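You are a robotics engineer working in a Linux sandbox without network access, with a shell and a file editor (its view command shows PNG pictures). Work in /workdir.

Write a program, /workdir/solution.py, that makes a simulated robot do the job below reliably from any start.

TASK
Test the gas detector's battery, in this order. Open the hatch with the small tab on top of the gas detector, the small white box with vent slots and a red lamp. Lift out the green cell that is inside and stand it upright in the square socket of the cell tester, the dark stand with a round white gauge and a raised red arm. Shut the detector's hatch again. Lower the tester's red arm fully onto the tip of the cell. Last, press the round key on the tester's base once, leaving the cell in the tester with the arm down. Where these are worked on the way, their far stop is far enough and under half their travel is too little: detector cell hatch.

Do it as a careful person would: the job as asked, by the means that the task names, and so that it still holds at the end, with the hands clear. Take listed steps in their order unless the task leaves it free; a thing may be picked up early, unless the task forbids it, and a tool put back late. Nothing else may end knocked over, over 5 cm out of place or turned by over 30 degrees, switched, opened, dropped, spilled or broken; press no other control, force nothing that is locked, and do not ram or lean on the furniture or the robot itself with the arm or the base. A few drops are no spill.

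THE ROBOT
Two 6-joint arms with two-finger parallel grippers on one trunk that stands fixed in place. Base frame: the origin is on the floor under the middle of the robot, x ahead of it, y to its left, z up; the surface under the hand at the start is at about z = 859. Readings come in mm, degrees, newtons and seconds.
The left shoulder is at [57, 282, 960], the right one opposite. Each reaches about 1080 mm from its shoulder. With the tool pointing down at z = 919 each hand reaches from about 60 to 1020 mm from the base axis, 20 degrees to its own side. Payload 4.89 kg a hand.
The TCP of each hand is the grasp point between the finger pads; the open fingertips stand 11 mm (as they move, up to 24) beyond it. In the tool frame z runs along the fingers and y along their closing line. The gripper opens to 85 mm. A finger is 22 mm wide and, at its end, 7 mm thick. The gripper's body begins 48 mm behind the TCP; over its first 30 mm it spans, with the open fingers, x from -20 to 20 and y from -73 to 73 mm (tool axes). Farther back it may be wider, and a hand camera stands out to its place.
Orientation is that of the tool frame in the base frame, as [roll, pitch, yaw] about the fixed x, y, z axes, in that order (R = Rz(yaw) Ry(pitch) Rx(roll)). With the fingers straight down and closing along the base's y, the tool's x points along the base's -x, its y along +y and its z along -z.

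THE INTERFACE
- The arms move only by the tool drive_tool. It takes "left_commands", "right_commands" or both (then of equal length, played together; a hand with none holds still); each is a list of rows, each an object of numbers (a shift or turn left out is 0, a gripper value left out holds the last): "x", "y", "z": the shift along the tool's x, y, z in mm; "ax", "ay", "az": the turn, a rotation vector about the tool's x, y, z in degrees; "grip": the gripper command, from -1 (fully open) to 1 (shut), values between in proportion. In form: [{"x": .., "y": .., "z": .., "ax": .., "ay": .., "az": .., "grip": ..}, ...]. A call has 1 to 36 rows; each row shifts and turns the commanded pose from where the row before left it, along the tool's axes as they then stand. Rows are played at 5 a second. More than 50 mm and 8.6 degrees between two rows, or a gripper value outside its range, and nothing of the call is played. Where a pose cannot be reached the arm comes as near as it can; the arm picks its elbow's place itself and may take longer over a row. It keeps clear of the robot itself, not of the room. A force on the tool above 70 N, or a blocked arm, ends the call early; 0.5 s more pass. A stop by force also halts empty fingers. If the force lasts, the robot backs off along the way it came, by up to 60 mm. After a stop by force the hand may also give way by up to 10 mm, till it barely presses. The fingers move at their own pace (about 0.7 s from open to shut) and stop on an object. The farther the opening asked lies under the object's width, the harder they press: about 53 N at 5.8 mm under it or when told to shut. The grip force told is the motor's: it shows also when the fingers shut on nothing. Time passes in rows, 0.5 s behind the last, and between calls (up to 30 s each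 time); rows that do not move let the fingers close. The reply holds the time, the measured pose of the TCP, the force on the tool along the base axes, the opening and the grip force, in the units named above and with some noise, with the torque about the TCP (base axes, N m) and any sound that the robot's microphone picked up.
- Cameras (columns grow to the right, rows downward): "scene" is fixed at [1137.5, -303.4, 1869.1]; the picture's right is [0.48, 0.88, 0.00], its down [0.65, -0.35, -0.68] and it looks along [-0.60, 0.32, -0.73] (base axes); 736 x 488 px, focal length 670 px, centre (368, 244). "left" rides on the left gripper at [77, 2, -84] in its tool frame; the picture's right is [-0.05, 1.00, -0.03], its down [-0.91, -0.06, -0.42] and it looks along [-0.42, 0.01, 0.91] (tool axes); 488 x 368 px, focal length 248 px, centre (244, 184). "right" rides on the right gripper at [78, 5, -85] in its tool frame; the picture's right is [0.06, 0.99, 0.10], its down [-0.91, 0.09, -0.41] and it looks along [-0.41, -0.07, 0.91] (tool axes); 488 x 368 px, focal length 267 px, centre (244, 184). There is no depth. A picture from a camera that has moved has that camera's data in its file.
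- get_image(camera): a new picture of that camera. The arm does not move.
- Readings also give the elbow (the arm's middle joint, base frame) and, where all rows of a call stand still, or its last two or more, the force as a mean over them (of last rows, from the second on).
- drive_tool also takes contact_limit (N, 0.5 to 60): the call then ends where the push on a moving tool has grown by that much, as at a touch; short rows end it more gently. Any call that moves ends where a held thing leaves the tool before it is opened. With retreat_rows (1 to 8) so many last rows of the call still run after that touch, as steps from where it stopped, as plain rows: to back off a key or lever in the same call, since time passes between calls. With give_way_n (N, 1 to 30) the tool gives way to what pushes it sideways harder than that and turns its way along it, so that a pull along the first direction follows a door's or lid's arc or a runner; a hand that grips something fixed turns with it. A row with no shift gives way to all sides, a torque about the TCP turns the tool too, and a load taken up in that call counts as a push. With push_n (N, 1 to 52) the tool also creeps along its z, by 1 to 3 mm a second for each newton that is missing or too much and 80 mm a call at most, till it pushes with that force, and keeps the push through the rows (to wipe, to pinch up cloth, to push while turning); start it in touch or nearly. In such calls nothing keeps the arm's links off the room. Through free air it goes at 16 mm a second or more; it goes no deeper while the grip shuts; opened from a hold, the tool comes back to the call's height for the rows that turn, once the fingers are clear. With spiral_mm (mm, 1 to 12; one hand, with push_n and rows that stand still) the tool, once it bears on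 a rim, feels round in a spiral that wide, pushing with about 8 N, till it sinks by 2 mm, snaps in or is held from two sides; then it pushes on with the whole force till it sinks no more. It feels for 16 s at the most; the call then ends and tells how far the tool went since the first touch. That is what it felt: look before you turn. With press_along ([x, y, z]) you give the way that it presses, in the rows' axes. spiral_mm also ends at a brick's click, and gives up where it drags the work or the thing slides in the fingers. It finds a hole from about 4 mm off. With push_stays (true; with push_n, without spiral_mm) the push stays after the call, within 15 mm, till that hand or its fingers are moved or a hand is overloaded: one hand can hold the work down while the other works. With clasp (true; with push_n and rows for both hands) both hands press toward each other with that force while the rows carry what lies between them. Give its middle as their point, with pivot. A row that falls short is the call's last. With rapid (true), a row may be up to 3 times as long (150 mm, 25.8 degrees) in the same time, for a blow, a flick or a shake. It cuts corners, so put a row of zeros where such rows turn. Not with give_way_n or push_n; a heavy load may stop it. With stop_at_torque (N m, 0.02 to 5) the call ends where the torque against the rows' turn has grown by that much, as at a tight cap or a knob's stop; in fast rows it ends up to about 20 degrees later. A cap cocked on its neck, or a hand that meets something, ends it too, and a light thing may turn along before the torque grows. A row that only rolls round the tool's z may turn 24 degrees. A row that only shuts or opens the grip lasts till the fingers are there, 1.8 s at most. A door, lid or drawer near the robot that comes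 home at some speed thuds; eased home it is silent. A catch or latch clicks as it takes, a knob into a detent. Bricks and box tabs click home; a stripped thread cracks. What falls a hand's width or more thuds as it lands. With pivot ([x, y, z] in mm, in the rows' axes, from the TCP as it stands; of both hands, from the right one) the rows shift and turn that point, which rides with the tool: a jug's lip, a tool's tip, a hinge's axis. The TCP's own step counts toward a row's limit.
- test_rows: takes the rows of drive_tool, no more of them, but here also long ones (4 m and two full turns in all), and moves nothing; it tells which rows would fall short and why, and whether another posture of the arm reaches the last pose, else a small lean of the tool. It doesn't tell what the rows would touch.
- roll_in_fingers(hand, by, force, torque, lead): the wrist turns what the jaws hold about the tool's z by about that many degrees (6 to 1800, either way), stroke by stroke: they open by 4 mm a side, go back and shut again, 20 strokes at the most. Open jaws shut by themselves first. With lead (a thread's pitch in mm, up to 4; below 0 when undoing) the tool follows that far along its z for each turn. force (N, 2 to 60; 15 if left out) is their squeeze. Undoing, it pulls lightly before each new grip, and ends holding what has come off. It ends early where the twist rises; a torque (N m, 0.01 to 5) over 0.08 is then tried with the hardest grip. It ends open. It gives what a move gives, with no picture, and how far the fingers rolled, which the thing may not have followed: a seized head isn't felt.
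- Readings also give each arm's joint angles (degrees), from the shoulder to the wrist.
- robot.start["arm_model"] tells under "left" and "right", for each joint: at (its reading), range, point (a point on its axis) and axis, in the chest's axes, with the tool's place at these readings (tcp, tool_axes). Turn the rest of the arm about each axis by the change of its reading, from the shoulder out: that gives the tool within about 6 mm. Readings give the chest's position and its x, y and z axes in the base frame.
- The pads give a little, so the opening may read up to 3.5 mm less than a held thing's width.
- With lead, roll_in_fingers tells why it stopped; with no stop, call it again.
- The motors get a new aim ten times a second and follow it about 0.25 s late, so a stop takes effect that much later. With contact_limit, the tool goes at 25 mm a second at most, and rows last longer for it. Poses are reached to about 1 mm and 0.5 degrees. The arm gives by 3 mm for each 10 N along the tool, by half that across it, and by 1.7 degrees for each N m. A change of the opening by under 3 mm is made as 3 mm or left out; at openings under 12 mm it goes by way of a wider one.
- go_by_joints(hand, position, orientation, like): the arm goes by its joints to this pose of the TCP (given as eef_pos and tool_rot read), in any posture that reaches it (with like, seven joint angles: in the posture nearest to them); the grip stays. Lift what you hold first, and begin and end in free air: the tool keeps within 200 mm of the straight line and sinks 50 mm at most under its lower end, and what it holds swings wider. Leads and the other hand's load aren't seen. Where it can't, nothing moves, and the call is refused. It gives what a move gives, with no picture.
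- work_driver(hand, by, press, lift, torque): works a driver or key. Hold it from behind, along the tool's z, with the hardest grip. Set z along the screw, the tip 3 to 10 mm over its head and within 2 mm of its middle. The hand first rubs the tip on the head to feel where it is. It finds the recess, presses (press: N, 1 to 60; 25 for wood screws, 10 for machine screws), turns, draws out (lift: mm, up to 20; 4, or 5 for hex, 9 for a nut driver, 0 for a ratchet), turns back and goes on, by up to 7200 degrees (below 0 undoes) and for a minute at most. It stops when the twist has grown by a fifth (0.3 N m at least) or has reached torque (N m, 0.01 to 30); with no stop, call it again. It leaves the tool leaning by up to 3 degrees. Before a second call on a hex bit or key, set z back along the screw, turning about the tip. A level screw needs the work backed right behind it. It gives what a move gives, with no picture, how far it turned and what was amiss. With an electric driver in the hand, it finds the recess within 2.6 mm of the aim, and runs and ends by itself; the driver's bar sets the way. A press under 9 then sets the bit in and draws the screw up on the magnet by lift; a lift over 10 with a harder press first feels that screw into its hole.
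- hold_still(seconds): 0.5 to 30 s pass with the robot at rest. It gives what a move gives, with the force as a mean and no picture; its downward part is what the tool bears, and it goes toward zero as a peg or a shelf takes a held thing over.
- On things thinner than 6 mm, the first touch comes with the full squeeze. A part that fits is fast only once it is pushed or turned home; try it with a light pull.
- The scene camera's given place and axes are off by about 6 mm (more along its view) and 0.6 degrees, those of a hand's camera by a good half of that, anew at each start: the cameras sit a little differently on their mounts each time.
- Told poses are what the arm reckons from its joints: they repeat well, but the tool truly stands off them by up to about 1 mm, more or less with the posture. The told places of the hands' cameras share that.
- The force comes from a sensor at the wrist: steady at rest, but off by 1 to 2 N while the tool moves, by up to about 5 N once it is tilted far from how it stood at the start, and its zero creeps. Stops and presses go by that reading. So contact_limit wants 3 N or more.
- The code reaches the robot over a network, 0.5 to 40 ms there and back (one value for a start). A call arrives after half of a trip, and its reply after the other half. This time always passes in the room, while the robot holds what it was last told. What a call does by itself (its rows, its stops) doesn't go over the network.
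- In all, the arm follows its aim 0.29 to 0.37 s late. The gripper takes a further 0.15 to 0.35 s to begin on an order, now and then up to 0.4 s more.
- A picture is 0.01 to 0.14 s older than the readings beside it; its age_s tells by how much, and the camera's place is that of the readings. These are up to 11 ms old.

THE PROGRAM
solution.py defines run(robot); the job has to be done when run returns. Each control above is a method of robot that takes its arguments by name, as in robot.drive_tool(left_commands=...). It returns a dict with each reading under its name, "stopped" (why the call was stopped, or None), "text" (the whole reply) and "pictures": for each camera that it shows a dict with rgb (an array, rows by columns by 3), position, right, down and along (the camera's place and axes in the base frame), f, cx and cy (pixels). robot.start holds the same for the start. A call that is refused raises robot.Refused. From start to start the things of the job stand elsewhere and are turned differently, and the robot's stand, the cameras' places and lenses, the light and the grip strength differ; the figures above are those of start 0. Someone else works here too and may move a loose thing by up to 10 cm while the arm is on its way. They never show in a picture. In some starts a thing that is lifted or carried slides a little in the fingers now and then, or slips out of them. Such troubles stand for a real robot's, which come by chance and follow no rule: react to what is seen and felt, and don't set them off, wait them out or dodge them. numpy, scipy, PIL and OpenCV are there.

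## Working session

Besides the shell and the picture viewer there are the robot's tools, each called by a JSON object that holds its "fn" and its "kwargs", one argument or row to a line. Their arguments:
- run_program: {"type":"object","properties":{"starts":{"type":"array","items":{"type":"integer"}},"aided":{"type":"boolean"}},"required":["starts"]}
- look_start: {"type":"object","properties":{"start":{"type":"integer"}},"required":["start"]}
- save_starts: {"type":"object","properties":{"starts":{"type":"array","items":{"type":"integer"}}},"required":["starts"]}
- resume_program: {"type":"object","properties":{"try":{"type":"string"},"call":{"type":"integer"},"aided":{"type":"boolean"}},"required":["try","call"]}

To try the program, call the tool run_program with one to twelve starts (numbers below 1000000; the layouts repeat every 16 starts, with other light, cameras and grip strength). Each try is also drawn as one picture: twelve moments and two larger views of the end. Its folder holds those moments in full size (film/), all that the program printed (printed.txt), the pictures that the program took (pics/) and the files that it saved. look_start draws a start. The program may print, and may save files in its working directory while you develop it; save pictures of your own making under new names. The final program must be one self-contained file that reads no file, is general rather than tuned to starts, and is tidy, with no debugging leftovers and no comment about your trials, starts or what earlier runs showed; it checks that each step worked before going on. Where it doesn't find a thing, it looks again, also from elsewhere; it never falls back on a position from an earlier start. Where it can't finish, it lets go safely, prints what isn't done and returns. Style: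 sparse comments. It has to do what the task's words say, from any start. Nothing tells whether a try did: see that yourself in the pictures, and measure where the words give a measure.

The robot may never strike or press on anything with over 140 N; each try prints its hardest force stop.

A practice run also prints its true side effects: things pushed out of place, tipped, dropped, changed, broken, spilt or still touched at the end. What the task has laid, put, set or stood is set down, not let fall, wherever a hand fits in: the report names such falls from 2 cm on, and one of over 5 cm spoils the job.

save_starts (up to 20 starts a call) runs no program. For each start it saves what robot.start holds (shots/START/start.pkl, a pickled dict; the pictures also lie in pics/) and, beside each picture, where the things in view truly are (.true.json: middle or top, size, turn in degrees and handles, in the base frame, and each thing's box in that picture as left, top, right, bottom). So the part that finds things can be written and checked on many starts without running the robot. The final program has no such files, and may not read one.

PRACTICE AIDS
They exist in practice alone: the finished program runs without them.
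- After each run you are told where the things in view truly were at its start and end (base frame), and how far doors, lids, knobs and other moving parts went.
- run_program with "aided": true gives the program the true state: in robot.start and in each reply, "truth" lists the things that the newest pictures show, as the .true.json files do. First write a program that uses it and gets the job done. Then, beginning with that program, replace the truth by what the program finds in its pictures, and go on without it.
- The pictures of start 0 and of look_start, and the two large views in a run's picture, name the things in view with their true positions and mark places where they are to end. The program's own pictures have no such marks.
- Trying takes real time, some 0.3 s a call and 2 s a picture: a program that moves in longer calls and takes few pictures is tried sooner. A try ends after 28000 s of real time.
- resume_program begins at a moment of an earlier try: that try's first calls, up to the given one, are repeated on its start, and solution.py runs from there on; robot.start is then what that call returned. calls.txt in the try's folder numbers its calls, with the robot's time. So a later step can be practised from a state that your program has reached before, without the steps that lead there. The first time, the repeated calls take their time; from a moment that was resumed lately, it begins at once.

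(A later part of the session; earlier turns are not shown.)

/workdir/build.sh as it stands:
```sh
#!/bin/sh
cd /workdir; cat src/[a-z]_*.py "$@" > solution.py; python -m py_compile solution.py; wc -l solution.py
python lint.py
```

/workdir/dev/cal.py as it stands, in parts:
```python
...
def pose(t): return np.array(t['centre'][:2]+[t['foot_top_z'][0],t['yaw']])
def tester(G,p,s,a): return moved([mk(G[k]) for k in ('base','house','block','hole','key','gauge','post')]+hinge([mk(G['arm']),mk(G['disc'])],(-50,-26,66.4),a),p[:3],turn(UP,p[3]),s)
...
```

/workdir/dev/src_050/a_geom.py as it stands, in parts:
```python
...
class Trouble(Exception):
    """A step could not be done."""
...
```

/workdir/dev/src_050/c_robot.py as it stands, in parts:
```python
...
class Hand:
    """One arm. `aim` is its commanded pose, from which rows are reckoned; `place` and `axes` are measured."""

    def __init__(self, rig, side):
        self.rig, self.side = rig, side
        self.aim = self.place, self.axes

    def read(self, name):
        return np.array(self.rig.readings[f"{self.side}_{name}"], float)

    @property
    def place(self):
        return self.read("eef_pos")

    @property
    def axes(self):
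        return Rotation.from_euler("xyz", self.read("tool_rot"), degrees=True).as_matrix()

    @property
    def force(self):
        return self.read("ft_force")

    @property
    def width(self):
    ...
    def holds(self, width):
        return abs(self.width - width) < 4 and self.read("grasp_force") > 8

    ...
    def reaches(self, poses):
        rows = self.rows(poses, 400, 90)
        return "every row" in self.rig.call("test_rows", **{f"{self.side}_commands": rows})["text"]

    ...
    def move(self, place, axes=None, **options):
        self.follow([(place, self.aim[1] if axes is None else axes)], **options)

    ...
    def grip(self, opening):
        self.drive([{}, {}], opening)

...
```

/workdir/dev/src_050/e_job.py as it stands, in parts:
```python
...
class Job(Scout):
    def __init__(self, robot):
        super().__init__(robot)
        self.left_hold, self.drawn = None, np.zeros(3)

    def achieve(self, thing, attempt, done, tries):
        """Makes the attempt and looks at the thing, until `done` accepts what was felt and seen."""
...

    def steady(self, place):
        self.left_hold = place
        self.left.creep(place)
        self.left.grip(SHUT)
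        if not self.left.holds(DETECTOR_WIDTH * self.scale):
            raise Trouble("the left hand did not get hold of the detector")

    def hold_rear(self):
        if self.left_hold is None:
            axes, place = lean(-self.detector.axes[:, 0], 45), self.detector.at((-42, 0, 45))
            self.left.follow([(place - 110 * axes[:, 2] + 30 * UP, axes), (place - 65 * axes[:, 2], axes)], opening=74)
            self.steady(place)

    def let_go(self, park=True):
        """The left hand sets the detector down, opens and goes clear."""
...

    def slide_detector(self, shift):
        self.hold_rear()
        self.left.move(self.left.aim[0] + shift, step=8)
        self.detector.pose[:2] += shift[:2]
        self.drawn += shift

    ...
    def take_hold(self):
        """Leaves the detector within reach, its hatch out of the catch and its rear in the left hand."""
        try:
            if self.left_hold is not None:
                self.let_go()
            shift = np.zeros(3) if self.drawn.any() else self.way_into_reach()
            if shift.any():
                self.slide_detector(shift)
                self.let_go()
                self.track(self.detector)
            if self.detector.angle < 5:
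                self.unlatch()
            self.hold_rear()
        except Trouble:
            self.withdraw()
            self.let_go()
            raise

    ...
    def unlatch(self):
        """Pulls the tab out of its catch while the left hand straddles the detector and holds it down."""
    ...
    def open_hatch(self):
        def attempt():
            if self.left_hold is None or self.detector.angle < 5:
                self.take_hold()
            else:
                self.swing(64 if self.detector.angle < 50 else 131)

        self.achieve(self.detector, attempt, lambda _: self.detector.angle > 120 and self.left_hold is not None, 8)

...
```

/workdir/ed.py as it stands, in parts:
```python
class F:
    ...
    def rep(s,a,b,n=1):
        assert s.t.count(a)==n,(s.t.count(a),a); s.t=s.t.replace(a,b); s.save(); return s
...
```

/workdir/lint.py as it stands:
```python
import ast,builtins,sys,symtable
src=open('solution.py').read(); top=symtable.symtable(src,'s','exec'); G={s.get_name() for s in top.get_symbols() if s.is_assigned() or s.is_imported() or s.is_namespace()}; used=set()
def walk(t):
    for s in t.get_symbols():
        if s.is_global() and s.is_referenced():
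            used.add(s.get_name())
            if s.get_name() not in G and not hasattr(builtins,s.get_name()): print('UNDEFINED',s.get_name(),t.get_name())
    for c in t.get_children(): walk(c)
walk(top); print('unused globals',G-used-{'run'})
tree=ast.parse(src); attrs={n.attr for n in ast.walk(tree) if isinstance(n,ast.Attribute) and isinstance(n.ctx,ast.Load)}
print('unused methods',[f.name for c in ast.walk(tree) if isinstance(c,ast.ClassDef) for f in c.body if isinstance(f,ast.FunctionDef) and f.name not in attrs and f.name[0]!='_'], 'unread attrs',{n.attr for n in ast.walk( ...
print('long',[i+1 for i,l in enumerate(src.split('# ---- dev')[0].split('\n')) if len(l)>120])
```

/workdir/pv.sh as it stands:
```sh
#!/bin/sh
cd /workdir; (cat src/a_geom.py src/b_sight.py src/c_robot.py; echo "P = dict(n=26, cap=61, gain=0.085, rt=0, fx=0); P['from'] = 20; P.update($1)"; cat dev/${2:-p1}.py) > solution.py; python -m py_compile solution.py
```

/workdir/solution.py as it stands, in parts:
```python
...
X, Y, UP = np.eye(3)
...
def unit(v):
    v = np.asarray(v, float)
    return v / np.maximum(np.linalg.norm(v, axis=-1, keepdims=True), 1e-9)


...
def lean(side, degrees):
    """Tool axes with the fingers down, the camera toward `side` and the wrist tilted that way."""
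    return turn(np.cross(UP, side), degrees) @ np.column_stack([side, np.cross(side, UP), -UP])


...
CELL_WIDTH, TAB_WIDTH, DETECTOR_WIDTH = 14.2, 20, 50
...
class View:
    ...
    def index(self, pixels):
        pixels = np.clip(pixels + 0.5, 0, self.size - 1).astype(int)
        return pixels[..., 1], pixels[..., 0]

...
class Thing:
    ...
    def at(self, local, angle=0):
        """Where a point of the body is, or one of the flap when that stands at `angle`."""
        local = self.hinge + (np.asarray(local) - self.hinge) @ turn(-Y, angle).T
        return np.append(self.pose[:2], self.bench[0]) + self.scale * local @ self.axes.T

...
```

```bash
cd /workdir && cat ed.py && python - <<'E'
from ed import F
F('c_robot.py').rep("abs(self.width - width) < 4 and", "abs(self.width - width) < max(4, 0.12 * width) and")
f = F('e_job.py')
f.rep("self.left_hold, self.drawn = None, np.zeros(3)", "self.left_hold = self.drawn_from = None")
f.rep('''    def steady(self, place):
''', '''    @property
    def steadied(self):
        return self.left.holds(DETECTOR_WIDTH * self.scale)

    def steady(self, place):
''')
f.rep('''        if not self.left.holds(DETECTOR_WIDTH * self.scale):
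''', '''        if not self.steadied:
''')
f.rep('''        if self.left_hold is None:
            axes, place = lean(''', '''        if not self.steadied:
            self.let_go(park=False)
            axes, place = lean(''')
s = open('src/e_job.py').read()
a, b = s.index("    def slide_detector"), s.index("            if self.detector.angle < 5:\n                self.unlatch()")
s = s[:a] + '''    def slide_detector(self, spot):
        def way():
            return np.append(spot - self.detector.pose[:2], 0)

        def attempt():
            try:
                self.hold_rear()
                self.left.move(self.left.aim[0] + way(), step=8)
                self.detector.pose[:2] = spot
            finally:
                self.let_go()

        self.achieve(self.detector, attempt, lambda _: np.linalg.norm(way()) < 12, 3)

    def draw_into_reach(self):
        """Slides the detector toward the robot, as far as the right hand needs to work its tab."""
        detector = self.detector
        way = unit(np.cross(UP, self.tester.at((0, 0, 0)) - detector.at((0, 0, 0))))
        way *= -np.sign(way[0])
        for shift in np.outer((0, 40, 70, 100), way):
            if self.right.reaches([(detector.at((70, 0, 175)) + shift, lean(detector.axes[:, 0], 12))]):
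                break
        if shift.any():
            self.drawn_from = detector.pose[:2].copy()
            self.slide_detector(self.drawn_from + shift[:2])

    def return_detector(self):
        if self.drawn_from is not None:
            self.slide_detector(self.drawn_from)
            self.drawn_from = None

    def take_hold(self):
        """Leaves the detector within reach, its hatch out of the catch and its rear in the left hand."""
        try:
            if self.left_hold is not None:
                self.let_go()
            if self.drawn_from is None:
                self.draw_into_reach()
''' + s[b:]
open('src/e_job.py', 'w').write(s)
f = F('e_job.py')
f.rep("if self.left_hold is None or self.detector.angle < 5:", "if not self.steadied or self.detector.angle < 5:")
f.rep("self.detector.angle > 120 and self.left_hold is not None, 8)", "self.detector.angle > 120 and self.steadied, 8)")
f.rep('''        def attempt():
            if self.detector.angle < 14:
''', '''        def attempt():
            self.hold_rear()
            if self.detector.angle < 14:
''')
E
./build.sh && diff dev/solution_050.py solution.py; ls dev; grep -n "def call" -A22 solution.py
```

```text
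class F:
    def __init__(s,n): s.n='/workdir/src/'+n; s.t=open(s.n).read()
    def rep(s,a,b,n=1):
        assert s.t.count(a)==n,(s.t.count(a),a); s.t=s.t.replace(a,b); s.save(); return s
    def span(s,a,b,new):
        i=s.t.index(a); j=s.t.index(b,i+1) if b else len(s.t); s.t=s.t[:i]+new+s.t[j:]; s.save(); return s
    def save(s): open(s.n,'w').write(s.t)
1155 solution.py
unused globals set()
unused methods [] unread attrs set()
long []
534c534
<         return abs(self.width - width) < 4 and self.read("grasp_force") > 8
---
>         return abs(self.width - width) < max(4, 0.12 * width) and self.read("grasp_force") > 8
790c790
<         self.left_hold, self.drawn = None, np.zeros(3)
---
>         self.left_hold = self.drawn_from = None
823a824,827
>     @property
>     def steadied(self):
>         return self.left.holds(DETECTOR_WIDTH * self.scale)
> 
828c832
<         if not self.left.holds(DETECTOR_WIDTH * self.scale):
---
>         if not self.steadied:
832c836,837
<         if self.left_hold is None:
---
>         if not self.steadied:
>             self.let_go(park=False)
850,854c855,857
<     def slide_detector(self, shift):
<         self.hold_rear()
<         self.left.move(self.left.aim[0] + shift, step=8)
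<         self.detector.pose[:2] += shift[:2]
<         self.drawn += shift
---
>     def slide_detector(self, spot):
>         def way():
>             return np.append(spot - self.detector.pose[:2], 0)
856,858c859,865
<     def return_detector(self):
<         if self.drawn.any():
<             self.slide_detector(-self.drawn)
---
>         def attempt():
>             try:
>                 self.hold_rear()
>                 self.left.move(self.left.aim[0] + way(), step=8)
>                 self.detector.pose[:2] = spot
>             finally:
>                 self.let_go()
860,861c867,870
<     def way_into_reach(self):
<         """How far the detector has to be drawn toward the robot for the right hand to work its tab."""
---
>         self.achieve(self.detector, attempt, lambda _: np.linalg.norm(way()) < 12, 3)
> 
>     def draw_into_reach(self):
>         """Slides the detector toward the robot, as far as the right hand needs to work its tab."""
868c877,884
<         return shift
---
>         if shift.any():
>             self.drawn_from = detector.pose[:2].copy()
>             self.slide_detector(self.drawn_from + shift[:2])
> 
>     def return_detector(self):
>         if self.drawn_from is not None:
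>             self.slide_detector(self.drawn_from)
>             self.drawn_from = None
875,879c891,892
<             shift = np.zeros(3) if self.drawn.any() else self.way_into_reach()
<             if shift.any():
<                 self.slide_detector(shift)
<                 self.let_go()
<                 self.track(self.detector)
---
>             if self.drawn_from is None:
>                 self.draw_into_reach()
969c982
<             if self.left_hold is None or self.detector.angle < 5:
---
>             if not self.steadied or self.detector.angle < 5:
974c987
<         self.achieve(self.detector, attempt, lambda _: self.detector.angle > 120 and self.left_hold is not None, 8)
---
>         self.achieve(self.detector, attempt, lambda _: self.detector.angle > 120 and self.steadied, 8)
977a991
>             self.hold_rear()
G.pkl
base.py
cal.py
cal2.py
drop0.py
e1.py
e10.py
e11.py
e12.py
e13.py
e14.py
e2.py
e3.py
e4.py
e5.py
e6.py
e7.py
e8.py
e9.py
fault.py
fault2.py
gl.py
off.py
p1.py
seed.py
solution_025.py
solution_032.py
solution_036.py
solution_039.py
solution_050.py
src_025
src_032
src_036
src_039
src_050
t1.py
t2.py
t3.py
t4.py
t6.py
t7.py
t8.py
wrap.py
484:    def call(self, name, **arguments):
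485-        try:
486-            reply = getattr(self.robot, name)(**arguments)
487-        except self.robot.Refused as refusal:
488-            raise Trouble(f"the robot refused a call ({refusal})")
489-        self.readings.update(reply)
490-        self.clicks += "click" in str(reply.get("heard"))
491-        return reply
492-
493-    def drive(self, rows, **options):
494-        """Plays each hand's rows; tells why they ended early, if they did."""
495-        reply = self.call("drive_tool", **{f"{hand.side}_commands": rows[hand] for hand in rows}, **options)
496-        short = next((key for key in reply if "out of reach" in key), None)
497-        for hand in (self.left, self.right):
498-            if reply["stopped"] or hand in rows and (short or "push_n" in options):
499-                hand.aim = hand.place, hand.axes
500-                continue
501-            for row in rows.get(hand, ()):
502-                (place, axes), step = hand.aim, [row.get(key, 0) for key in ROW_KEYS]
503-                hand.aim = place + axes @ step[:3], axes @ spin(step[3:])
504-        return reply["stopped"] or short
505-
506-
```

```bash
cd /workdir && cat > dev/fault3.py <<'E'


# ---- dev: left jaws widen
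_run3 = run
def run(robot):
    import traceback
    follow0, seen = Hand.follow, {}
    def follow(self, poses, step=45, opening=None, slack=7, **o):
        names = [f.name for f in traceback.extract_stack()]
        left = self.rig.left
        tag = None
        if self is left and step == 8: tag = "back" if "return_detector" in names else "draw"
        elif self is not left and "swing" in names and "open_hatch" in names: tag = "swing"
        elif self is not left and "insert_cell" in names: tag = "insert"
        if tag and tag not in seen:
            seen[tag] = 1
            print("inject", tag)
            if tag == "draw":
                left.grip(84)
            else:
                left.grip(left.width + 9)
            if tag == "back":
                follow0(self, [((self.aim[0] * 2 + poses[0][0]) / 3, poses[0][1])], step)
                raise Trouble("injected stop")
        return follow0(self, poses, step, opening, slack, **o)
    Hand.follow = follow
    try: _run3(robot)
    finally: Hand.follow = follow0
E
./build.sh dev/fault3.py dev/wrap.py
```

```text
1231 solution.py
unused globals {'sys'}
unused methods [] unread attrs set()
long []
```

{"fn": "run_program", "kwargs": {
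  "starts": [3207,3214],
  "aided": true
}}

```text
start 3207: the program ran to its end; ended at 398 s after 360 calls; force stops 0; side effects: none; picture: runs/056_start3207/film.png
truly, at the start (base frame, mm): detector cell hatch middle [779.0, 101.0, 1051.0], turned to -0.0 degrees (shut 0.0, open 130.0); tester contact arm middle [764.0, -17.0, 1065.0], turned to 120.0 degrees (shut 0.0, open 120.0); cell test key middle [747.0, -113.0, 992.0], slid to -0.0 (shut 0.0, open 3.0); cell tester middle [779.0, -85.0, 1023.0], turned -100.0 degrees; detector test key middle [786.0, 164.0, 1065.0], slid to -0.0 (shut 0.0, open 3.0); gas detector middle [783.0, 141.0, 1017.0], turned -97.0 degrees
truly, at the end (base frame, mm): detector cell hatch middle [786.0, 98.0, 1051.0], turned to -0.0 degrees (shut 0.0, open 130.0); rechargeable cell middle [755.0, -62.0, 1014.0], turned 3.0 degrees; tester bay top [756.0, -61.0, 988.0], turned -100.0 degrees; tester contact arm middle [757.0, -55.0, 1043.0], turned to -0.0 degrees (shut 0.0, open 120.0); cell test key middle [747.0, -113.0, 992.0], slid to -0.0 (shut 0.0, open 3.0); cell tester middle [779.0, -85.0, 1023.0], turned -100.0 degrees; detector test key middle [781.0, 161.0, 1065.0], slid to -0.0 (shut 0.0, open 3.0); changeover card middle [904.0, -35.0, 974.0], turned -91.0 degrees; gas detector middle [783.0, 138.0, 1017.0], turned -86.0 degrees; cleaned stamp middle [890.0, 75.0, 1009.0], turned -99.0 degrees; shampoo drawer middle [802.0, -13.0, 802.0], slid to 0.0 (shut 0.0, open 399.0); ink pad middle [994.0, 157.0, 979.0], turned -92.0 degrees
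truly, parts that move: detector cell hatch turns from 0 (shut) to 130 (open) degrees: -0 at the start, -0 to 130 on the way, -0 at the end; tester contact arm turns from 0 (shut) to 120 (open) degrees: 120 at the start, -0 to 120 on the way, -0 at the end; cell test key slides from 0 (shut) to 3 (open) mm: -0 at the start, -0 to 3.1 on the way, -0 at the end; detector test key slides from 0 (shut) to 3 (open) mm: -0 at the start, -0 to -0 on the way, -0 at the end; shampoo drawer slides from 0 (shut) to 399 (open) mm: 0 at the start, 0 to 0 on the way, 0 at the end; shower gel drawer slides from 0 (shut) to 399 (open) mm: 0 at the start, 0 to 0 on the way, 0 at the end
inject draw
inject swing
inject insert
inject back
Looking again: injected stop.
The cell has been tested.

start 3214: the program ran to its end; ended at 362 s after 276 calls; force stops 0; side effects: none; picture: runs/056_start3214/film.png
truly, at the start (base frame, mm): detector cell hatch middle [481.0, 104.0, 955.0], turned to -0.0 degrees (shut 0.0, open 130.0); tester bay top [481.0, -74.0, 892.0], turned -79.0 degrees; tester contact arm middle [473.0, -32.0, 970.0], turned to 114.0 degrees (shut 0.0, open 120.0); cell test key middle [491.0, -125.0, 896.0], slid to -0.0 (shut 0.0, open 3.0); detector test key middle [506.0, 162.0, 968.0], slid to -0.0 (shut 0.0, open 3.0); gas detector middle [497.0, 141.0, 921.0], turned -113.0 degrees; cell tester middle [511.0, -88.0, 927.0], turned -79.0 degrees; cleaned stamp middle [621.0, 82.0, 913.0], turned -99.0 degrees; door key card middle [572.0, -431.0, 878.0], turned -97.0 degrees; door key card middle [639.0, -438.0, 878.0], turned -93.0 degrees; changeover card middle [634.0, -27.0, 878.0], turned -91.0 degrees; wrapped lavender soap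 middle [564.0, -537.0, 887.0], turned -94.0 degrees; door key card middle [707.0, -445.0, 878.0], turned -95.0 degrees; ink pad middle [722.0, 163.0, 884.0], turned -92.0 degrees
truly, at the end (base frame, mm): detector cell hatch middle [479.0, 100.0, 955.0], turned to -0.0 degrees (shut 0.0, open 130.0); rechargeable cell middle [481.0, -74.0, 918.0], turned 23.0 degrees; tester bay top [481.0, -74.0, 892.0], turned -79.0 degrees; tester contact arm middle [480.0, -68.0, 947.0], turned to -0.0 degrees (shut 0.0, open 120.0); cell test key middle [491.0, -125.0, 896.0], slid to -0.0 (shut 0.0, open 3.0); cell tester middle [511.0, -88.0, 927.0], turned -79.0 degrees; detector test key middle [503.0, 158.0, 968.0], slid to -0.0 (shut 0.0, open 3.0); gas detector middle [495.0, 137.0, 921.0], turned -112.0 degrees; changeover card middle [634.0, -27.0, 878.0], turned -91.0 degrees; cleaned stamp middle [621.0, 82.0, 913.0], turned -99.0 degrees; ink pad middle [722.0, 163.0, 884.0], turned -92.0 degrees
truly, parts that move: detector cell hatch turns from 0 (shut) to 130 (open) degrees: -0 at the start, -0 to 130 on the way, -0 at the end; tester contact arm turns from 0 (shut) to 120 (open) degrees: 114 at the start, -0 to 114 on the way, -0 at the end; cell test key slides from 0 (shut) to 3 (open) mm: -0 at the start, -0 to 3.1 on the way, -0 at the end; detector test key slides from 0 (shut) to 3 (open) mm: -0 at the start, -0 to -0 on the way, -0 at the end; charger contact bar turns from 0 (shut) to 110 (open) degrees: -0 at the start, -0 to -0 on the way, -0 at the end
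inject swing
inject insert
The cell has been tested.
```

```bash
cd /workdir && ./build.sh && md5sum solution.py && cp solution.py dev/solution_057.py && rm -rf dev/src_057 && cp -r src dev/src_057 && grep -nE "inject|pickle|open\(|truth|dev logging|traceback" solution.py; grep -n "print(" solution.py; grep -nE "^(import|from) " solution.py; ls runs | tail -4
```

```text
1155 solution.py
unused globals set()
unused methods [] unread attrs set()
long []
f7e272f4fda99415a1b9d1903aa37a41  solution.py
800:                print(f"Looking again: {mishap}.")
820:                print(f"While standing clear: {trouble}.")
1151:            print(f"Stopped, as {trouble}. Not done: {', '.join(name for name, _ in steps[i:])}.")
1154:        print("The cell has been tested.")
2:from collections import namedtuple
3:from itertools import combinations, product
5:import cv2
6:import numpy as np
7:from scipy.spatial.transform import Rotation
054_start3214
055_start3214
056_start3207
056_start3214
```

View /workdir/runs/056_start3207/film.png

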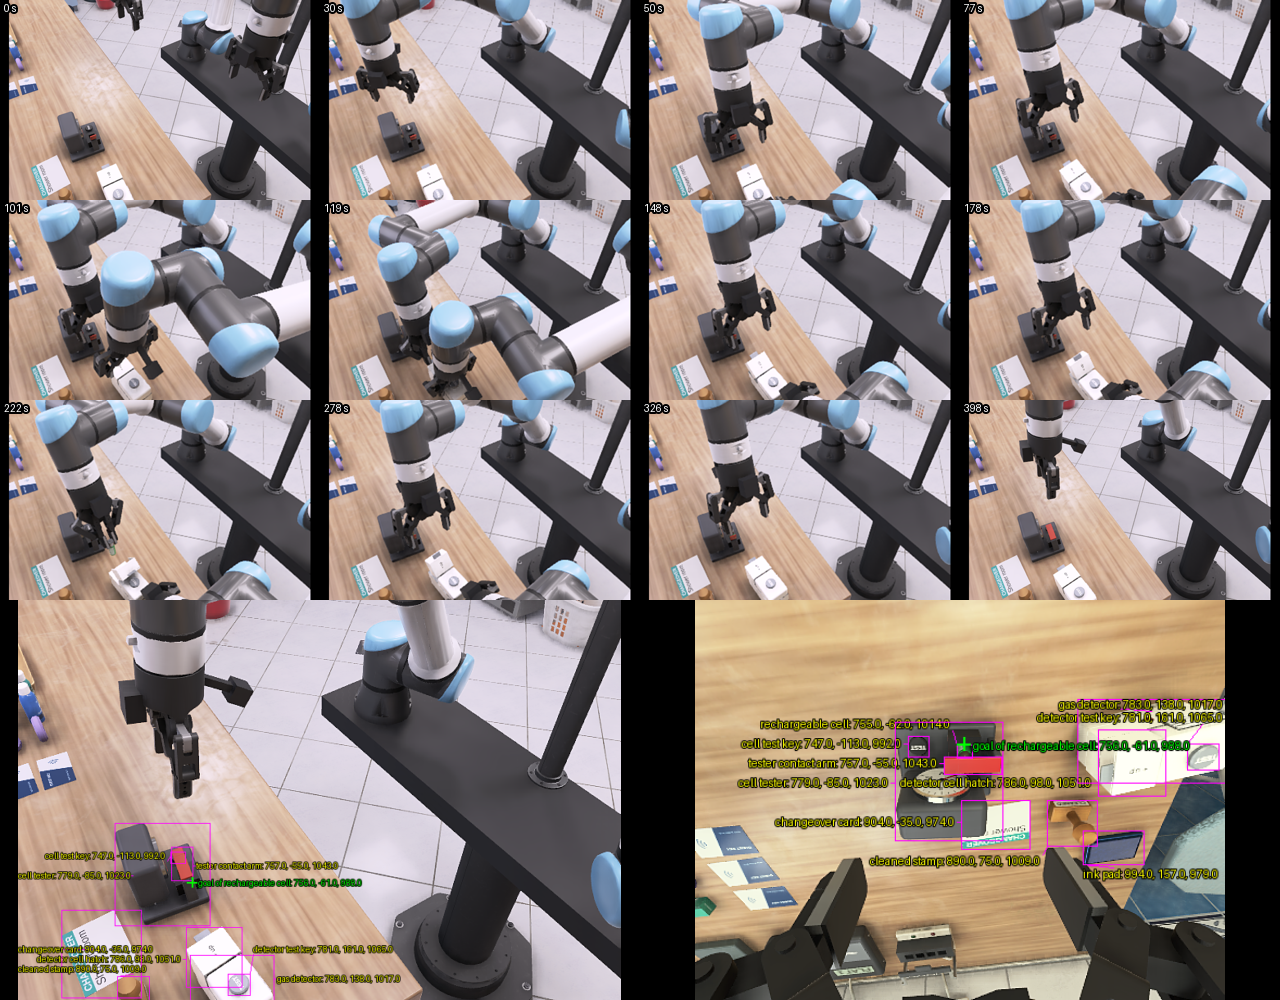

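{"fn": "run_program", "kwargs": {
  "starts": [4800,4801,4802,4803,4804,4805,4806,4807]
}}

```text
start 4800: the program ran to its end; ended at 258 s after 206 calls; force stops 0; side effects: none; picture: runs/057_start4800/film.png
truly, at the start (base frame, mm): detector cell hatch middle [482.0, 86.0, 938.0], turned to -0.0 degrees (shut 0.0, open 130.0); tester bay top [588.0, -61.0, 874.0], turned -54.0 degrees; tester contact arm middle [562.0, -25.0, 953.0], turned to 116.3 degrees (shut 0.0, open 120.0); cell test key middle [620.0, -103.0, 877.0], slid to -0.0 (shut 0.0, open 3.0); detector test key middle [436.0, 130.0, 951.0], slid to -0.0 (shut 0.0, open 3.0); cell tester middle [622.0, -61.0, 909.0], turned -54.0 degrees; gas detector middle [453.0, 114.0, 903.0], turned -44.0 degrees; cleaned stamp middle [568.0, 147.0, 895.0], turned -51.0 degrees; ink pad middle [577.0, 282.0, 865.0], turned -44.0 degrees; changeover card middle [662.0, 80.0, 859.0], turned -43.0 degrees
truly, at the end (base frame, mm): detector cell hatch middle [485.0, 84.0, 938.0], turned to -0.0 degrees (shut 0.0, open 130.0); rechargeable cell middle [588.0, -60.0, 900.0], turned 48.0 degrees; tester bay top [588.0, -60.0, 874.0], turned -54.0 degrees; tester contact arm middle [584.0, -55.0, 929.0], turned to -0.0 degrees (shut 0.0, open 120.0); cell test key middle [619.0, -103.0, 877.0], slid to -0.0 (shut 0.0, open 3.0); detector test key middle [439.0, 128.0, 951.0], slid to -0.0 (shut 0.0, open 3.0); cell tester middle [622.0, -61.0, 909.0], turned -54.0 degrees; gas detector middle [456.0, 112.0, 903.0], turned -44.0 degrees; ink pad middle [577.0, 282.0, 865.0], turned -44.0 degrees; cleaned stamp middle [568.0, 147.0, 895.0], turned -51.0 degrees; changeover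 card middle [662.0, 80.0, 859.0], turned -43.0 degrees
truly, parts that move: detector cell hatch turns from 0 (shut) to 130 (open) degrees: -0 at the start, -0 to 130 on the way, -0 at the end; tester contact arm turns from 0 (shut) to 120 (open) degrees: 116.3 at the start, -0 to 116.3 on the way, -0 at the end; cell test key slides from 0 (shut) to 3 (open) mm: -0 at the start, -0 to 3.2 on the way, -0 at the end; detector test key slides from 0 (shut) to 3 (open) mm: -0 at the start, -0 to -0 on the way, -0 at the end; charger contact bar turns from 0 (shut) to 110 (open) degrees: -0 at the start, -0 to -0 on the way, -0 at the end
The cell has been tested.

start 4801: the program ran to its end; ended at 328 s after 253 calls; force stops 1, the hardest at 70 N; side effects: none; picture: runs/057_start4801/film.png
truly, at the start (base frame, mm): detector cell hatch middle [471.0, 124.0, 957.0], turned to -0.0 degrees (shut 0.0, open 130.0); tester bay top [486.0, -28.0, 895.0], turned -108.0 degrees; tester contact arm middle [499.0, 15.0, 971.0], turned to 120.0 degrees (shut 0.0, open 120.0); cell test key middle [470.0, -77.0, 898.0], slid to -0.0 (shut 0.0, open 3.0); detector test key middle [452.0, 184.0, 971.0], slid to -0.0 (shut 0.0, open 3.0); cell tester middle [505.0, -55.0, 929.0], turned -108.0 degrees; gas detector middle [459.0, 163.0, 923.0], turned -72.0 degrees; cleaned stamp middle [589.0, 124.0, 915.0], turned -93.0 degrees; changeover card middle [614.0, 17.0, 880.0], turned -85.0 degrees; ink pad middle [684.0, 215.0, 886.0], turned -86.0 degrees; door key card middle [595.0, -391.0, 881.0], turned -91.0 degrees
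truly, at the end (base frame, mm): detector cell hatch middle [475.0, 119.0, 957.0], turned to -0.0 degrees (shut 0.0, open 130.0); rechargeable cell middle [486.0, -29.0, 921.0], turned -5.0 degrees; tester bay top [486.0, -28.0, 895.0], turned -108.0 degrees; tester contact arm middle [488.0, -22.0, 949.0], turned to -0.0 degrees (shut 0.0, open 120.0); cell test key middle [470.0, -77.0, 898.0], slid to -0.0 (shut 0.0, open 3.0); cell tester middle [505.0, -55.0, 929.0], turned -108.0 degrees; detector test key middle [455.0, 179.0, 971.0], slid to -0.0 (shut 0.0, open 3.0); gas detector middle [462.0, 157.0, 923.0], turned -72.0 degrees; changeover card middle [614.0, 17.0, 880.0], turned -85.0 degrees; cleaned stamp middle [589.0, 124.0, 915.0], turned -93.0 degrees; ink pad middle [684.0, 215.0, 886.0], turned -86.0 degrees; door key card middle [595.0, -391.0, 881.0], turned -91.0 degrees
truly, parts that move: detector cell hatch turns from 0 (shut) to 130 (open) degrees: -0 at the start, -0 to 130 on the way, -0 at the end; tester contact arm turns from 0 (shut) to 120 (open) degrees: 120 at the start, -0 to 120 on the way, -0 at the end; cell test key slides from 0 (shut) to 3 (open) mm: -0 at the start, -0 to 3.1 on the way, -0 at the end; detector test key slides from 0 (shut) to 3 (open) mm: -0 at the start, -0 to -0 on the way, -0 at the end; charger contact bar turns from 0 (shut) to 110 (open) degrees: -0 at the start, -0 to -0 on the way, -0 at the end
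The cell has been tested.

start 4802: the program ran to its end; ended at 254 s after 203 calls; force stops 0; side effects: none; picture: runs/057_start4802/film.png
truly, at the start (base frame, mm): detector cell hatch middle [434.0, 82.0, 911.0], turned to -0.0 degrees (shut 0.0, open 130.0); tester bay top [438.0, -97.0, 853.0], turned -73.0 degrees; tester contact arm middle [426.0, -57.0, 924.0], turned to 120.0 degrees (shut 0.0, open 120.0); cell test key middle [452.0, -143.0, 856.0], slid to -0.0 (shut 0.0, open 3.0); detector test key middle [450.0, 137.0, 923.0], slid to -0.0 (shut 0.0, open 3.0); cell tester middle [467.0, -107.0, 884.0], turned -73.0 degrees; gas detector middle [444.0, 117.0, 879.0], turned -106.0 degrees; changeover card middle [575.0, -36.0, 840.0], turned -86.0 degrees; door key card middle [554.0, -413.0, 840.0], turned -91.0 degrees; cleaned stamp middle [553.0, 63.0, 872.0], turned -94.0 degrees; door key card middle [616.0, -414.0, 840.0], turned -88.0 degrees; ink pad middle [644.0, 146.0, 845.0], turned -87.0 degrees; door key card middle [685.0, -415.0, 840.0], turned -89.0 degrees; charger contact bar middle [858.0, -176.0, 906.0], turned to -0.0 degrees (shut 0.0, open 110.0); wrapped lavender soap middle [554.0, -512.0, 847.0], turned -89.0 degrees; wrapped lavender soap middle [616.0, -512.0, 847.0], turned -88.0 degrees
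truly, at the end (base frame, mm): detector cell hatch middle [433.0, 80.0, 911.0], turned to -0.0 degrees (shut 0.0, open 130.0); rechargeable cell middle [438.0, -98.0, 877.0], turned 29.0 degrees; tester bay top [438.0, -97.0, 853.0], turned -73.0 degrees; tester contact arm middle [437.0, -91.0, 903.0], turned to -0.0 degrees (shut 0.0, open 120.0); cell test key middle [452.0, -143.0, 856.0], slid to -0.0 (shut 0.0, open 3.0); cell tester middle [467.0, -107.0, 884.0], turned -73.0 degrees; changeover card middle [575.0, -36.0, 840.0], turned -86.0 degrees; detector test key middle [449.0, 136.0, 923.0], slid to -0.0 (shut 0.0, open 3.0); cleaned stamp middle [553.0, 63.0, 872.0], turned -94.0 degrees; gas detector middle [443.0, 116.0, 879.0], turned -106.0 degrees; door key card middle [554.0, -413.0, 840.0], turned -91.0 degrees; ink pad middle [644.0, 146.0, 845.0], turned -87.0 degrees; door key card middle [616.0, -414.0, 840.0], turned -88.0 degrees
truly, parts that move: detector cell hatch turns from 0 (shut) to 130 (open) degrees: -0 at the start, -0 to 128.6 on the way, -0 at the end; tester contact arm turns from 0 (shut) to 120 (open) degrees: 120 at the start, -0 to 120 on the way, -0 at the end; cell test key slides from 0 (shut) to 3 (open) mm: -0 at the start, -0 to 2.9 on the way, -0 at the end; detector test key slides from 0 (shut) to 3 (open) mm: -0 at the start, -0 to -0 on the way, -0 at the end; charger contact bar turns from 0 (shut) to 110 (open) degrees: -0 at the start, -0 to -0 on the way, -0 at the end
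The cell has been tested.

start 4803: the program ran to its end; ended at 255 s after 203 calls; force stops 0; side effects: none; picture: runs/057_start4803/film.png
truly, at the start (base frame, mm): detector cell hatch middle [438.0, -17.0, 911.0], turned to -0.0 degrees (shut 0.0, open 130.0); tester contact arm middle [421.0, -136.0, 926.0], turned to 116.5 degrees (shut 0.0, open 120.0); cell test key middle [441.0, -230.0, 851.0], slid to -0.0 (shut 0.0, open 3.0); detector test key middle [439.0, 47.0, 924.0], slid to -0.0 (shut 0.0, open 3.0); gas detector middle [439.0, 24.0, 876.0], turned -90.0 degrees; cleaned stamp middle [562.0, -27.0, 868.0], turned -99.0 degrees; door key card middle [582.0, -554.0, 833.0], turned -93.0 degrees; ink pad middle [668.0, 55.0, 838.0], turned -92.0 degrees; door key card middle [514.0, -547.0, 833.0], turned -97.0 degrees; cell tester middle [461.0, -193.0, 882.0], turned -78.0 degrees; door key card middle [655.0, -561.0, 833.0], turned -95.0 degrees; changeover card middle [576.0, -137.0, 833.0], turned -91.0 degrees; wrapped lavender soap middle [572.0, -660.0, 841.0], turned -93.0 degrees; card write key middle [801.0, -580.0, 873.0], slid to -0.0 (shut 0.0, open 3.0); wrapped lavender soap middle [506.0, -654.0, 841.0], turned -94.0 degrees; charger contact bar middle [864.0, -318.0, 906.0], turned to -0.0 degrees (shut 0.0, open 110.0)
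truly, at the end (base frame, mm): detector cell hatch middle [439.0, -20.0, 911.0], turned to -0.0 degrees (shut 0.0, open 130.0); rechargeable cell middle [431.0, -178.0, 874.0], turned 25.0 degrees; tester bay top [430.0, -179.0, 847.0], turned -78.0 degrees; tester contact arm middle [429.0, -173.0, 903.0], turned to -0.0 degrees (shut 0.0, open 120.0); cell test key middle [441.0, -230.0, 851.0], slid to -0.0 (shut 0.0, open 3.0); cell tester middle [461.0, -193.0, 882.0], turned -78.0 degrees; detector test key middle [439.0, 44.0, 924.0], slid to -0.0 (shut 0.0, open 3.0); gas detector middle [439.0, 21.0, 876.0], turned -90.0 degrees; changeover card middle [576.0, -137.0, 833.0], turned -91.0 degrees; cleaned stamp middle [562.0, -27.0, 868.0], turned -99.0 degrees; ink pad middle [668.0, 55.0, 838.0], turned -92.0 degrees
truly, parts that move: detector cell hatch turns from 0 (shut) to 130 (open) degrees: -0 at the start, -0 to 130 on the way, -0 at the end; tester contact arm turns from 0 (shut) to 120 (open) degrees: 116.5 at the start, -0 to 116.5 on the way, -0 at the end; cell test key slides from 0 (shut) to 3 (open) mm: -0 at the start, -0 to 3.1 on the way, -0 at the end; detector test key slides from 0 (shut) to 3 (open) mm: -0 at the start, -0 to -0 on the way, -0 at the end; card write key slides from 0 (shut) to 3 (open) mm: -0 at the start, -0 to -0 on the way, -0 at the end; charger contact bar turns from 0 (shut) to 110 (open) degrees: -0 at the start, -0 to -0 on the way, -0 at the end
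The cell has been tested.

start 4804: the program ran to its end; ended at 269 s after 207 calls; force stops 0; side effects: none; picture: runs/057_start4804/film.png
truly, at the start (base frame, mm): detector cell hatch middle [427.0, 141.0, 978.0], turned to -0.0 degrees (shut 0.0, open 130.0); tester bay top [446.0, -27.0, 914.0], turned -70.0 degrees; tester contact arm middle [430.0, 16.0, 992.0], turned to 120.0 degrees (shut 0.0, open 120.0); cell test key middle [464.0, -76.0, 918.0], slid to -0.0 (shut 0.0, open 3.0); detector test key middle [438.0, 204.0, 991.0], slid to -0.0 (shut 0.0, open 3.0); gas detector middle [434.0, 181.0, 943.0], turned -100.0 degrees; cell tester middle [478.0, -37.0, 949.0], turned -70.0 degrees; cleaned stamp middle [554.0, 148.0, 935.0], turned -92.0 degrees; ink pad middle [644.0, 242.0, 906.0], turned -85.0 degrees; changeover card middle [582.0, 40.0, 900.0], turned -84.0 degrees; door key card middle [574.0, -374.0, 900.0], turned -89.0 degrees; door key card middle [642.0, -372.0, 900.0], turned -85.0 degrees
truly, at the end (base frame, mm): detector cell hatch middle [426.0, 139.0, 978.0], turned to -0.0 degrees (shut 0.0, open 130.0); rechargeable cell middle [446.0, -27.0, 941.0], turned 33.0 degrees; tester bay top [446.0, -27.0, 914.0], turned -70.0 degrees; tester contact arm middle [444.0, -21.0, 970.0], turned to -0.0 degrees (shut 0.0, open 120.0); cell test key middle [464.0, -76.0, 918.0], slid to -0.0 (shut 0.0, open 3.0); cell tester middle [478.0, -37.0, 949.0], turned -70.0 degrees; changeover card middle [582.0, 40.0, 900.0], turned -84.0 degrees; detector test key middle [437.0, 201.0, 991.0], slid to -0.0 (shut 0.0, open 3.0); gas detector middle [433.0, 179.0, 943.0], turned -99.0 degrees; cleaned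 stamp middle [554.0, 148.0, 935.0], turned -92.0 degrees; ink pad middle [644.0, 242.0, 906.0], turned -85.0 degrees; shampoo drawer middle [480.0, 49.0, 740.0], slid to 0.0 (shut 0.0, open 390.0); door key card middle [642.0, -372.0, 900.0], turned -85.0 degrees
truly, parts that move: detector cell hatch turns from 0 (shut) to 130 (open) degrees: -0 at the start, -0 to 130 on the way, -0 at the end; tester contact arm turns from 0 (shut) to 120 (open) degrees: 120 at the start, -0 to 120 on the way, -0 at the end; cell test key slides from 0 (shut) to 3 (open) mm: -0 at the start, -0 to 3.1 on the way, -0 at the end; detector test key slides from 0 (shut) to 3 (open) mm: -0 at the start, -0 to -0 on the way, -0 at the end; shampoo drawer slides from 0 (shut) to 390 (open) mm: 0 at the start, 0 to 0 on the way, 0 at the end; charger contact bar turns from 0 (shut) to 110 (open) degrees: -0 at the start, -0 to -0 on the way, -0 at the end; soaps drawer slides from 0 (shut) to 390 (open) mm: 0 at the start, 0 to 0 on the way, 0 at the end
The cell has been tested.

start 4805: the program ran to its end; ended at 251 s after 202 calls; force stops 0; side effects: none; picture: runs/057_start4805/film.png
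truly, at the start (base frame, mm): detector cell hatch middle [454.0, 77.0, 905.0], turned to -0.0 degrees (shut 0.0, open 130.0); tester bay top [458.0, -69.0, 847.0], turned -84.0 degrees; tester contact arm middle [453.0, -27.0, 919.0], turned to 120.0 degrees (shut 0.0, open 120.0); cell test key middle [463.0, -117.0, 850.0], slid to -0.0 (shut 0.0, open 3.0); detector test key middle [457.0, 135.0, 918.0], slid to -0.0 (shut 0.0, open 3.0); gas detector middle [456.0, 114.0, 874.0], turned -94.0 degrees; cell tester middle [484.0, -85.0, 879.0], turned -84.0 degrees; cleaned stamp middle [553.0, 78.0, 866.0], turned -92.0 degrees; ink pad middle [639.0, 165.0, 839.0], turned -85.0 degrees; door key card middle [569.0, -406.0, 834.0], turned -89.0 degrees; changeover card middle [578.0, -22.0, 833.0], turned -84.0 degrees; door key card middle [632.0, -404.0, 834.0], turned -86.0 degrees; door key card middle [699.0, -403.0, 834.0], turned -88.0 degrees; wrapped lavender soap middle [574.0, -505.0, 841.0], turned -87.0 degrees; charger contact bar middle [860.0, -155.0, 901.0], turned to -0.0 degrees (shut 0.0, open 110.0); wrapped lavender soap middle [634.0, -503.0, 841.0], turned -86.0 degrees
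truly, at the end (base frame, mm): detector cell hatch middle [453.0, 76.0, 905.0], turned to -0.0 degrees (shut 0.0, open 130.0); rechargeable cell middle [453.0, -69.0, 871.0], turned 26.0 degrees; tester bay top [454.0, -70.0, 847.0], turned -84.0 degrees; tester contact arm middle [453.0, -64.0, 898.0], turned to -0.0 degrees (shut 0.0, open 120.0); cell test key middle [459.0, -118.0, 850.0], slid to -0.0 (shut 0.0, open 3.0); cell tester middle [480.0, -86.0, 879.0], turned -84.0 degrees; detector test key middle [456.0, 134.0, 918.0], slid to -0.0 (shut 0.0, open 3.0); changeover card middle [578.0, -22.0, 833.0], turned -84.0 degrees; gas detector middle [455.0, 113.0, 874.0], turned -93.0 degrees; cleaned stamp middle [553.0, 78.0, 866.0], turned -92.0 degrees; ink pad middle [639.0, 165.0, 839.0], turned -85.0 degrees; door key card middle [569.0, -406.0, 834.0], turned -89.0 degrees; door key card middle [632.0, -404.0, 834.0], turned -86.0 degrees
truly, parts that move: detector cell hatch turns from 0 (shut) to 130 (open) degrees: -0 at the start, -0 to 130 on the way, -0 at the end; tester contact arm turns from 0 (shut) to 120 (open) degrees: 120 at the start, -0 to 120 on the way, -0 at the end; cell test key slides from 0 (shut) to 3 (open) mm: -0 at the start, -0 to 2.9 on the way, -0 at the end; detector test key slides from 0 (shut) to 3 (open) mm: -0 at the start, -0 to -0 on the way, -0 at the end; charger contact bar turns from 0 (shut) to 110 (open) degrees: -0 at the start, -0 to -0 on the way, -0 at the end
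The cell has been tested.

start 4806: the program ran to its end; ended at 266 s after 202 calls; force stops 0; side effects: none; picture: runs/057_start4806/film.png
truly, at the start (base frame, mm): detector cell hatch middle [613.0, 94.0, 933.0], turned to -0.0 degrees (shut 0.0, open 130.0); tester bay top [623.0, -63.0, 870.0], turned -92.0 degrees; tester contact arm middle [624.0, -18.0, 947.0], turned to 120.0 degrees (shut 0.0, open 120.0); cell test key middle [621.0, -114.0, 874.0], slid to -0.0 (shut 0.0, open 3.0); detector test key middle [633.0, 153.0, 946.0], slid to -0.0 (shut 0.0, open 3.0); gas detector middle [626.0, 131.0, 899.0], turned -109.0 degrees; cleaned stamp middle [749.0, 71.0, 891.0], turned -98.0 degrees; cell tester middle [648.0, -83.0, 905.0], turned -92.0 degrees; ink pad middle [847.0, 155.0, 862.0], turned -91.0 degrees; changeover card middle [766.0, -38.0, 856.0], turned -90.0 degrees
truly, at the end (base frame, mm): detector cell hatch middle [611.0, 91.0, 933.0], turned to -0.0 degrees (shut 0.0, open 130.0); rechargeable cell middle [622.0, -62.0, 896.0], turned -3.0 degrees; tester bay top [623.0, -63.0, 870.0], turned -92.0 degrees; tester contact arm middle [623.0, -56.0, 925.0], turned to -0.0 degrees (shut 0.0, open 120.0); cell test key middle [621.0, -114.0, 874.0], slid to -0.0 (shut 0.0, open 3.0); cell tester middle [648.0, -83.0, 905.0], turned -92.0 degrees; detector test key middle [632.0, 150.0, 946.0], slid to -0.0 (shut 0.0, open 3.0); changeover card middle [766.0, -38.0, 856.0], turned -90.0 degrees; gas detector middle [624.0, 129.0, 899.0], turned -109.0 degrees; cleaned stamp middle [749.0, 71.0, 891.0], turned -98.0 degrees; ink pad middle [847.0, 155.0, 862.0], turned -91.0 degrees; door key card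 middle [717.0, -442.0, 857.0], turned -95.0 degrees
truly, parts that move: detector cell hatch turns from 0 (shut) to 130 (open) degrees: -0 at the start, -0 to 130 on the way, -0 at the end; tester contact arm turns from 0 (shut) to 120 (open) degrees: 120 at the start, -0 to 120 on the way, -0 at the end; cell test key slides from 0 (shut) to 3 (open) mm: -0 at the start, -0 to 3.1 on the way, -0 at the end; detector test key slides from 0 (shut) to 3 (open) mm: -0 at the start, -0 to -0 on the way, -0 at the end
The cell has been tested.

start 4807: the program ran to its end; ended at 302 s after 264 calls; force stops 0; side effects: none; picture: runs/057_start4807/film.png
truly, at the start (base frame, mm): detector cell hatch middle [779.0, 101.0, 1051.0], turned to -0.0 degrees (shut 0.0, open 130.0); tester bay top [756.0, -61.0, 988.0], turned -100.0 degrees; tester contact arm middle [764.0, -17.0, 1065.0], turned to 120.0 degrees (shut 0.0, open 120.0); cell test key middle [747.0, -113.0, 992.0], slid to -0.0 (shut 0.0, open 3.0); cell tester middle [779.0, -85.0, 1023.0], turned -100.0 degrees
truly, at the end (base frame, mm): detector cell hatch middle [780.0, 101.0, 1051.0], turned to -0.0 degrees (shut 0.0, open 130.0); rechargeable cell middle [755.0, -62.0, 1014.0], turned 3.0 degrees; tester bay top [756.0, -61.0, 988.0], turned -100.0 degrees; tester contact arm middle [757.0, -55.0, 1043.0], turned to -0.0 degrees (shut 0.0, open 120.0); cell test key middle [747.0, -113.0, 992.0], slid to -0.0 (shut 0.0, open 3.0); cell tester middle [779.0, -85.0, 1023.0], turned -100.0 degrees; detector test key middle [786.0, 164.0, 1065.0], slid to -0.0 (shut 0.0, open 3.0); changeover card middle [904.0, -35.0, 974.0], turned -91.0 degrees; gas detector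 middle [784.0, 142.0, 1017.0], turned -96.0 degrees; cleaned stamp middle [890.0, 75.0, 1009.0], turned -99.0 degrees; shampoo drawer middle [802.0, -13.0, 802.0], slid to 0.0 (shut 0.0, open 399.0); ink pad middle [994.0, 157.0, 979.0], turned -92.0 degrees; door key card middle [844.0, -444.0, 974.0], turned -96.0 degrees
truly, parts that move: detector cell hatch turns from 0 (shut) to 130 (open) degrees: -0 at the start, -0 to 130 on the way, -0 at the end; tester contact arm turns from 0 (shut) to 120 (open) degrees: 120 at the start, -0 to 120 on the way, -0 at the end; cell test key slides from 0 (shut) to 3 (open) mm: -0 at the start, -0 to 3.1 on the way, -0 at the end; detector test key slides from 0 (shut) to 3 (open) mm: -0 at the start, -0 to -0 on the way, -0 at the end; shampoo drawer slides from 0 (shut) to 399 (open) mm: 0 at the start, 0 to 0 on the way, 0 at the end; shower gel drawer slides from 0 (shut) to 399 (open) mm: 0 at the start, 0 to 0 on the way, 0 at the end
The cell has been tested.
```

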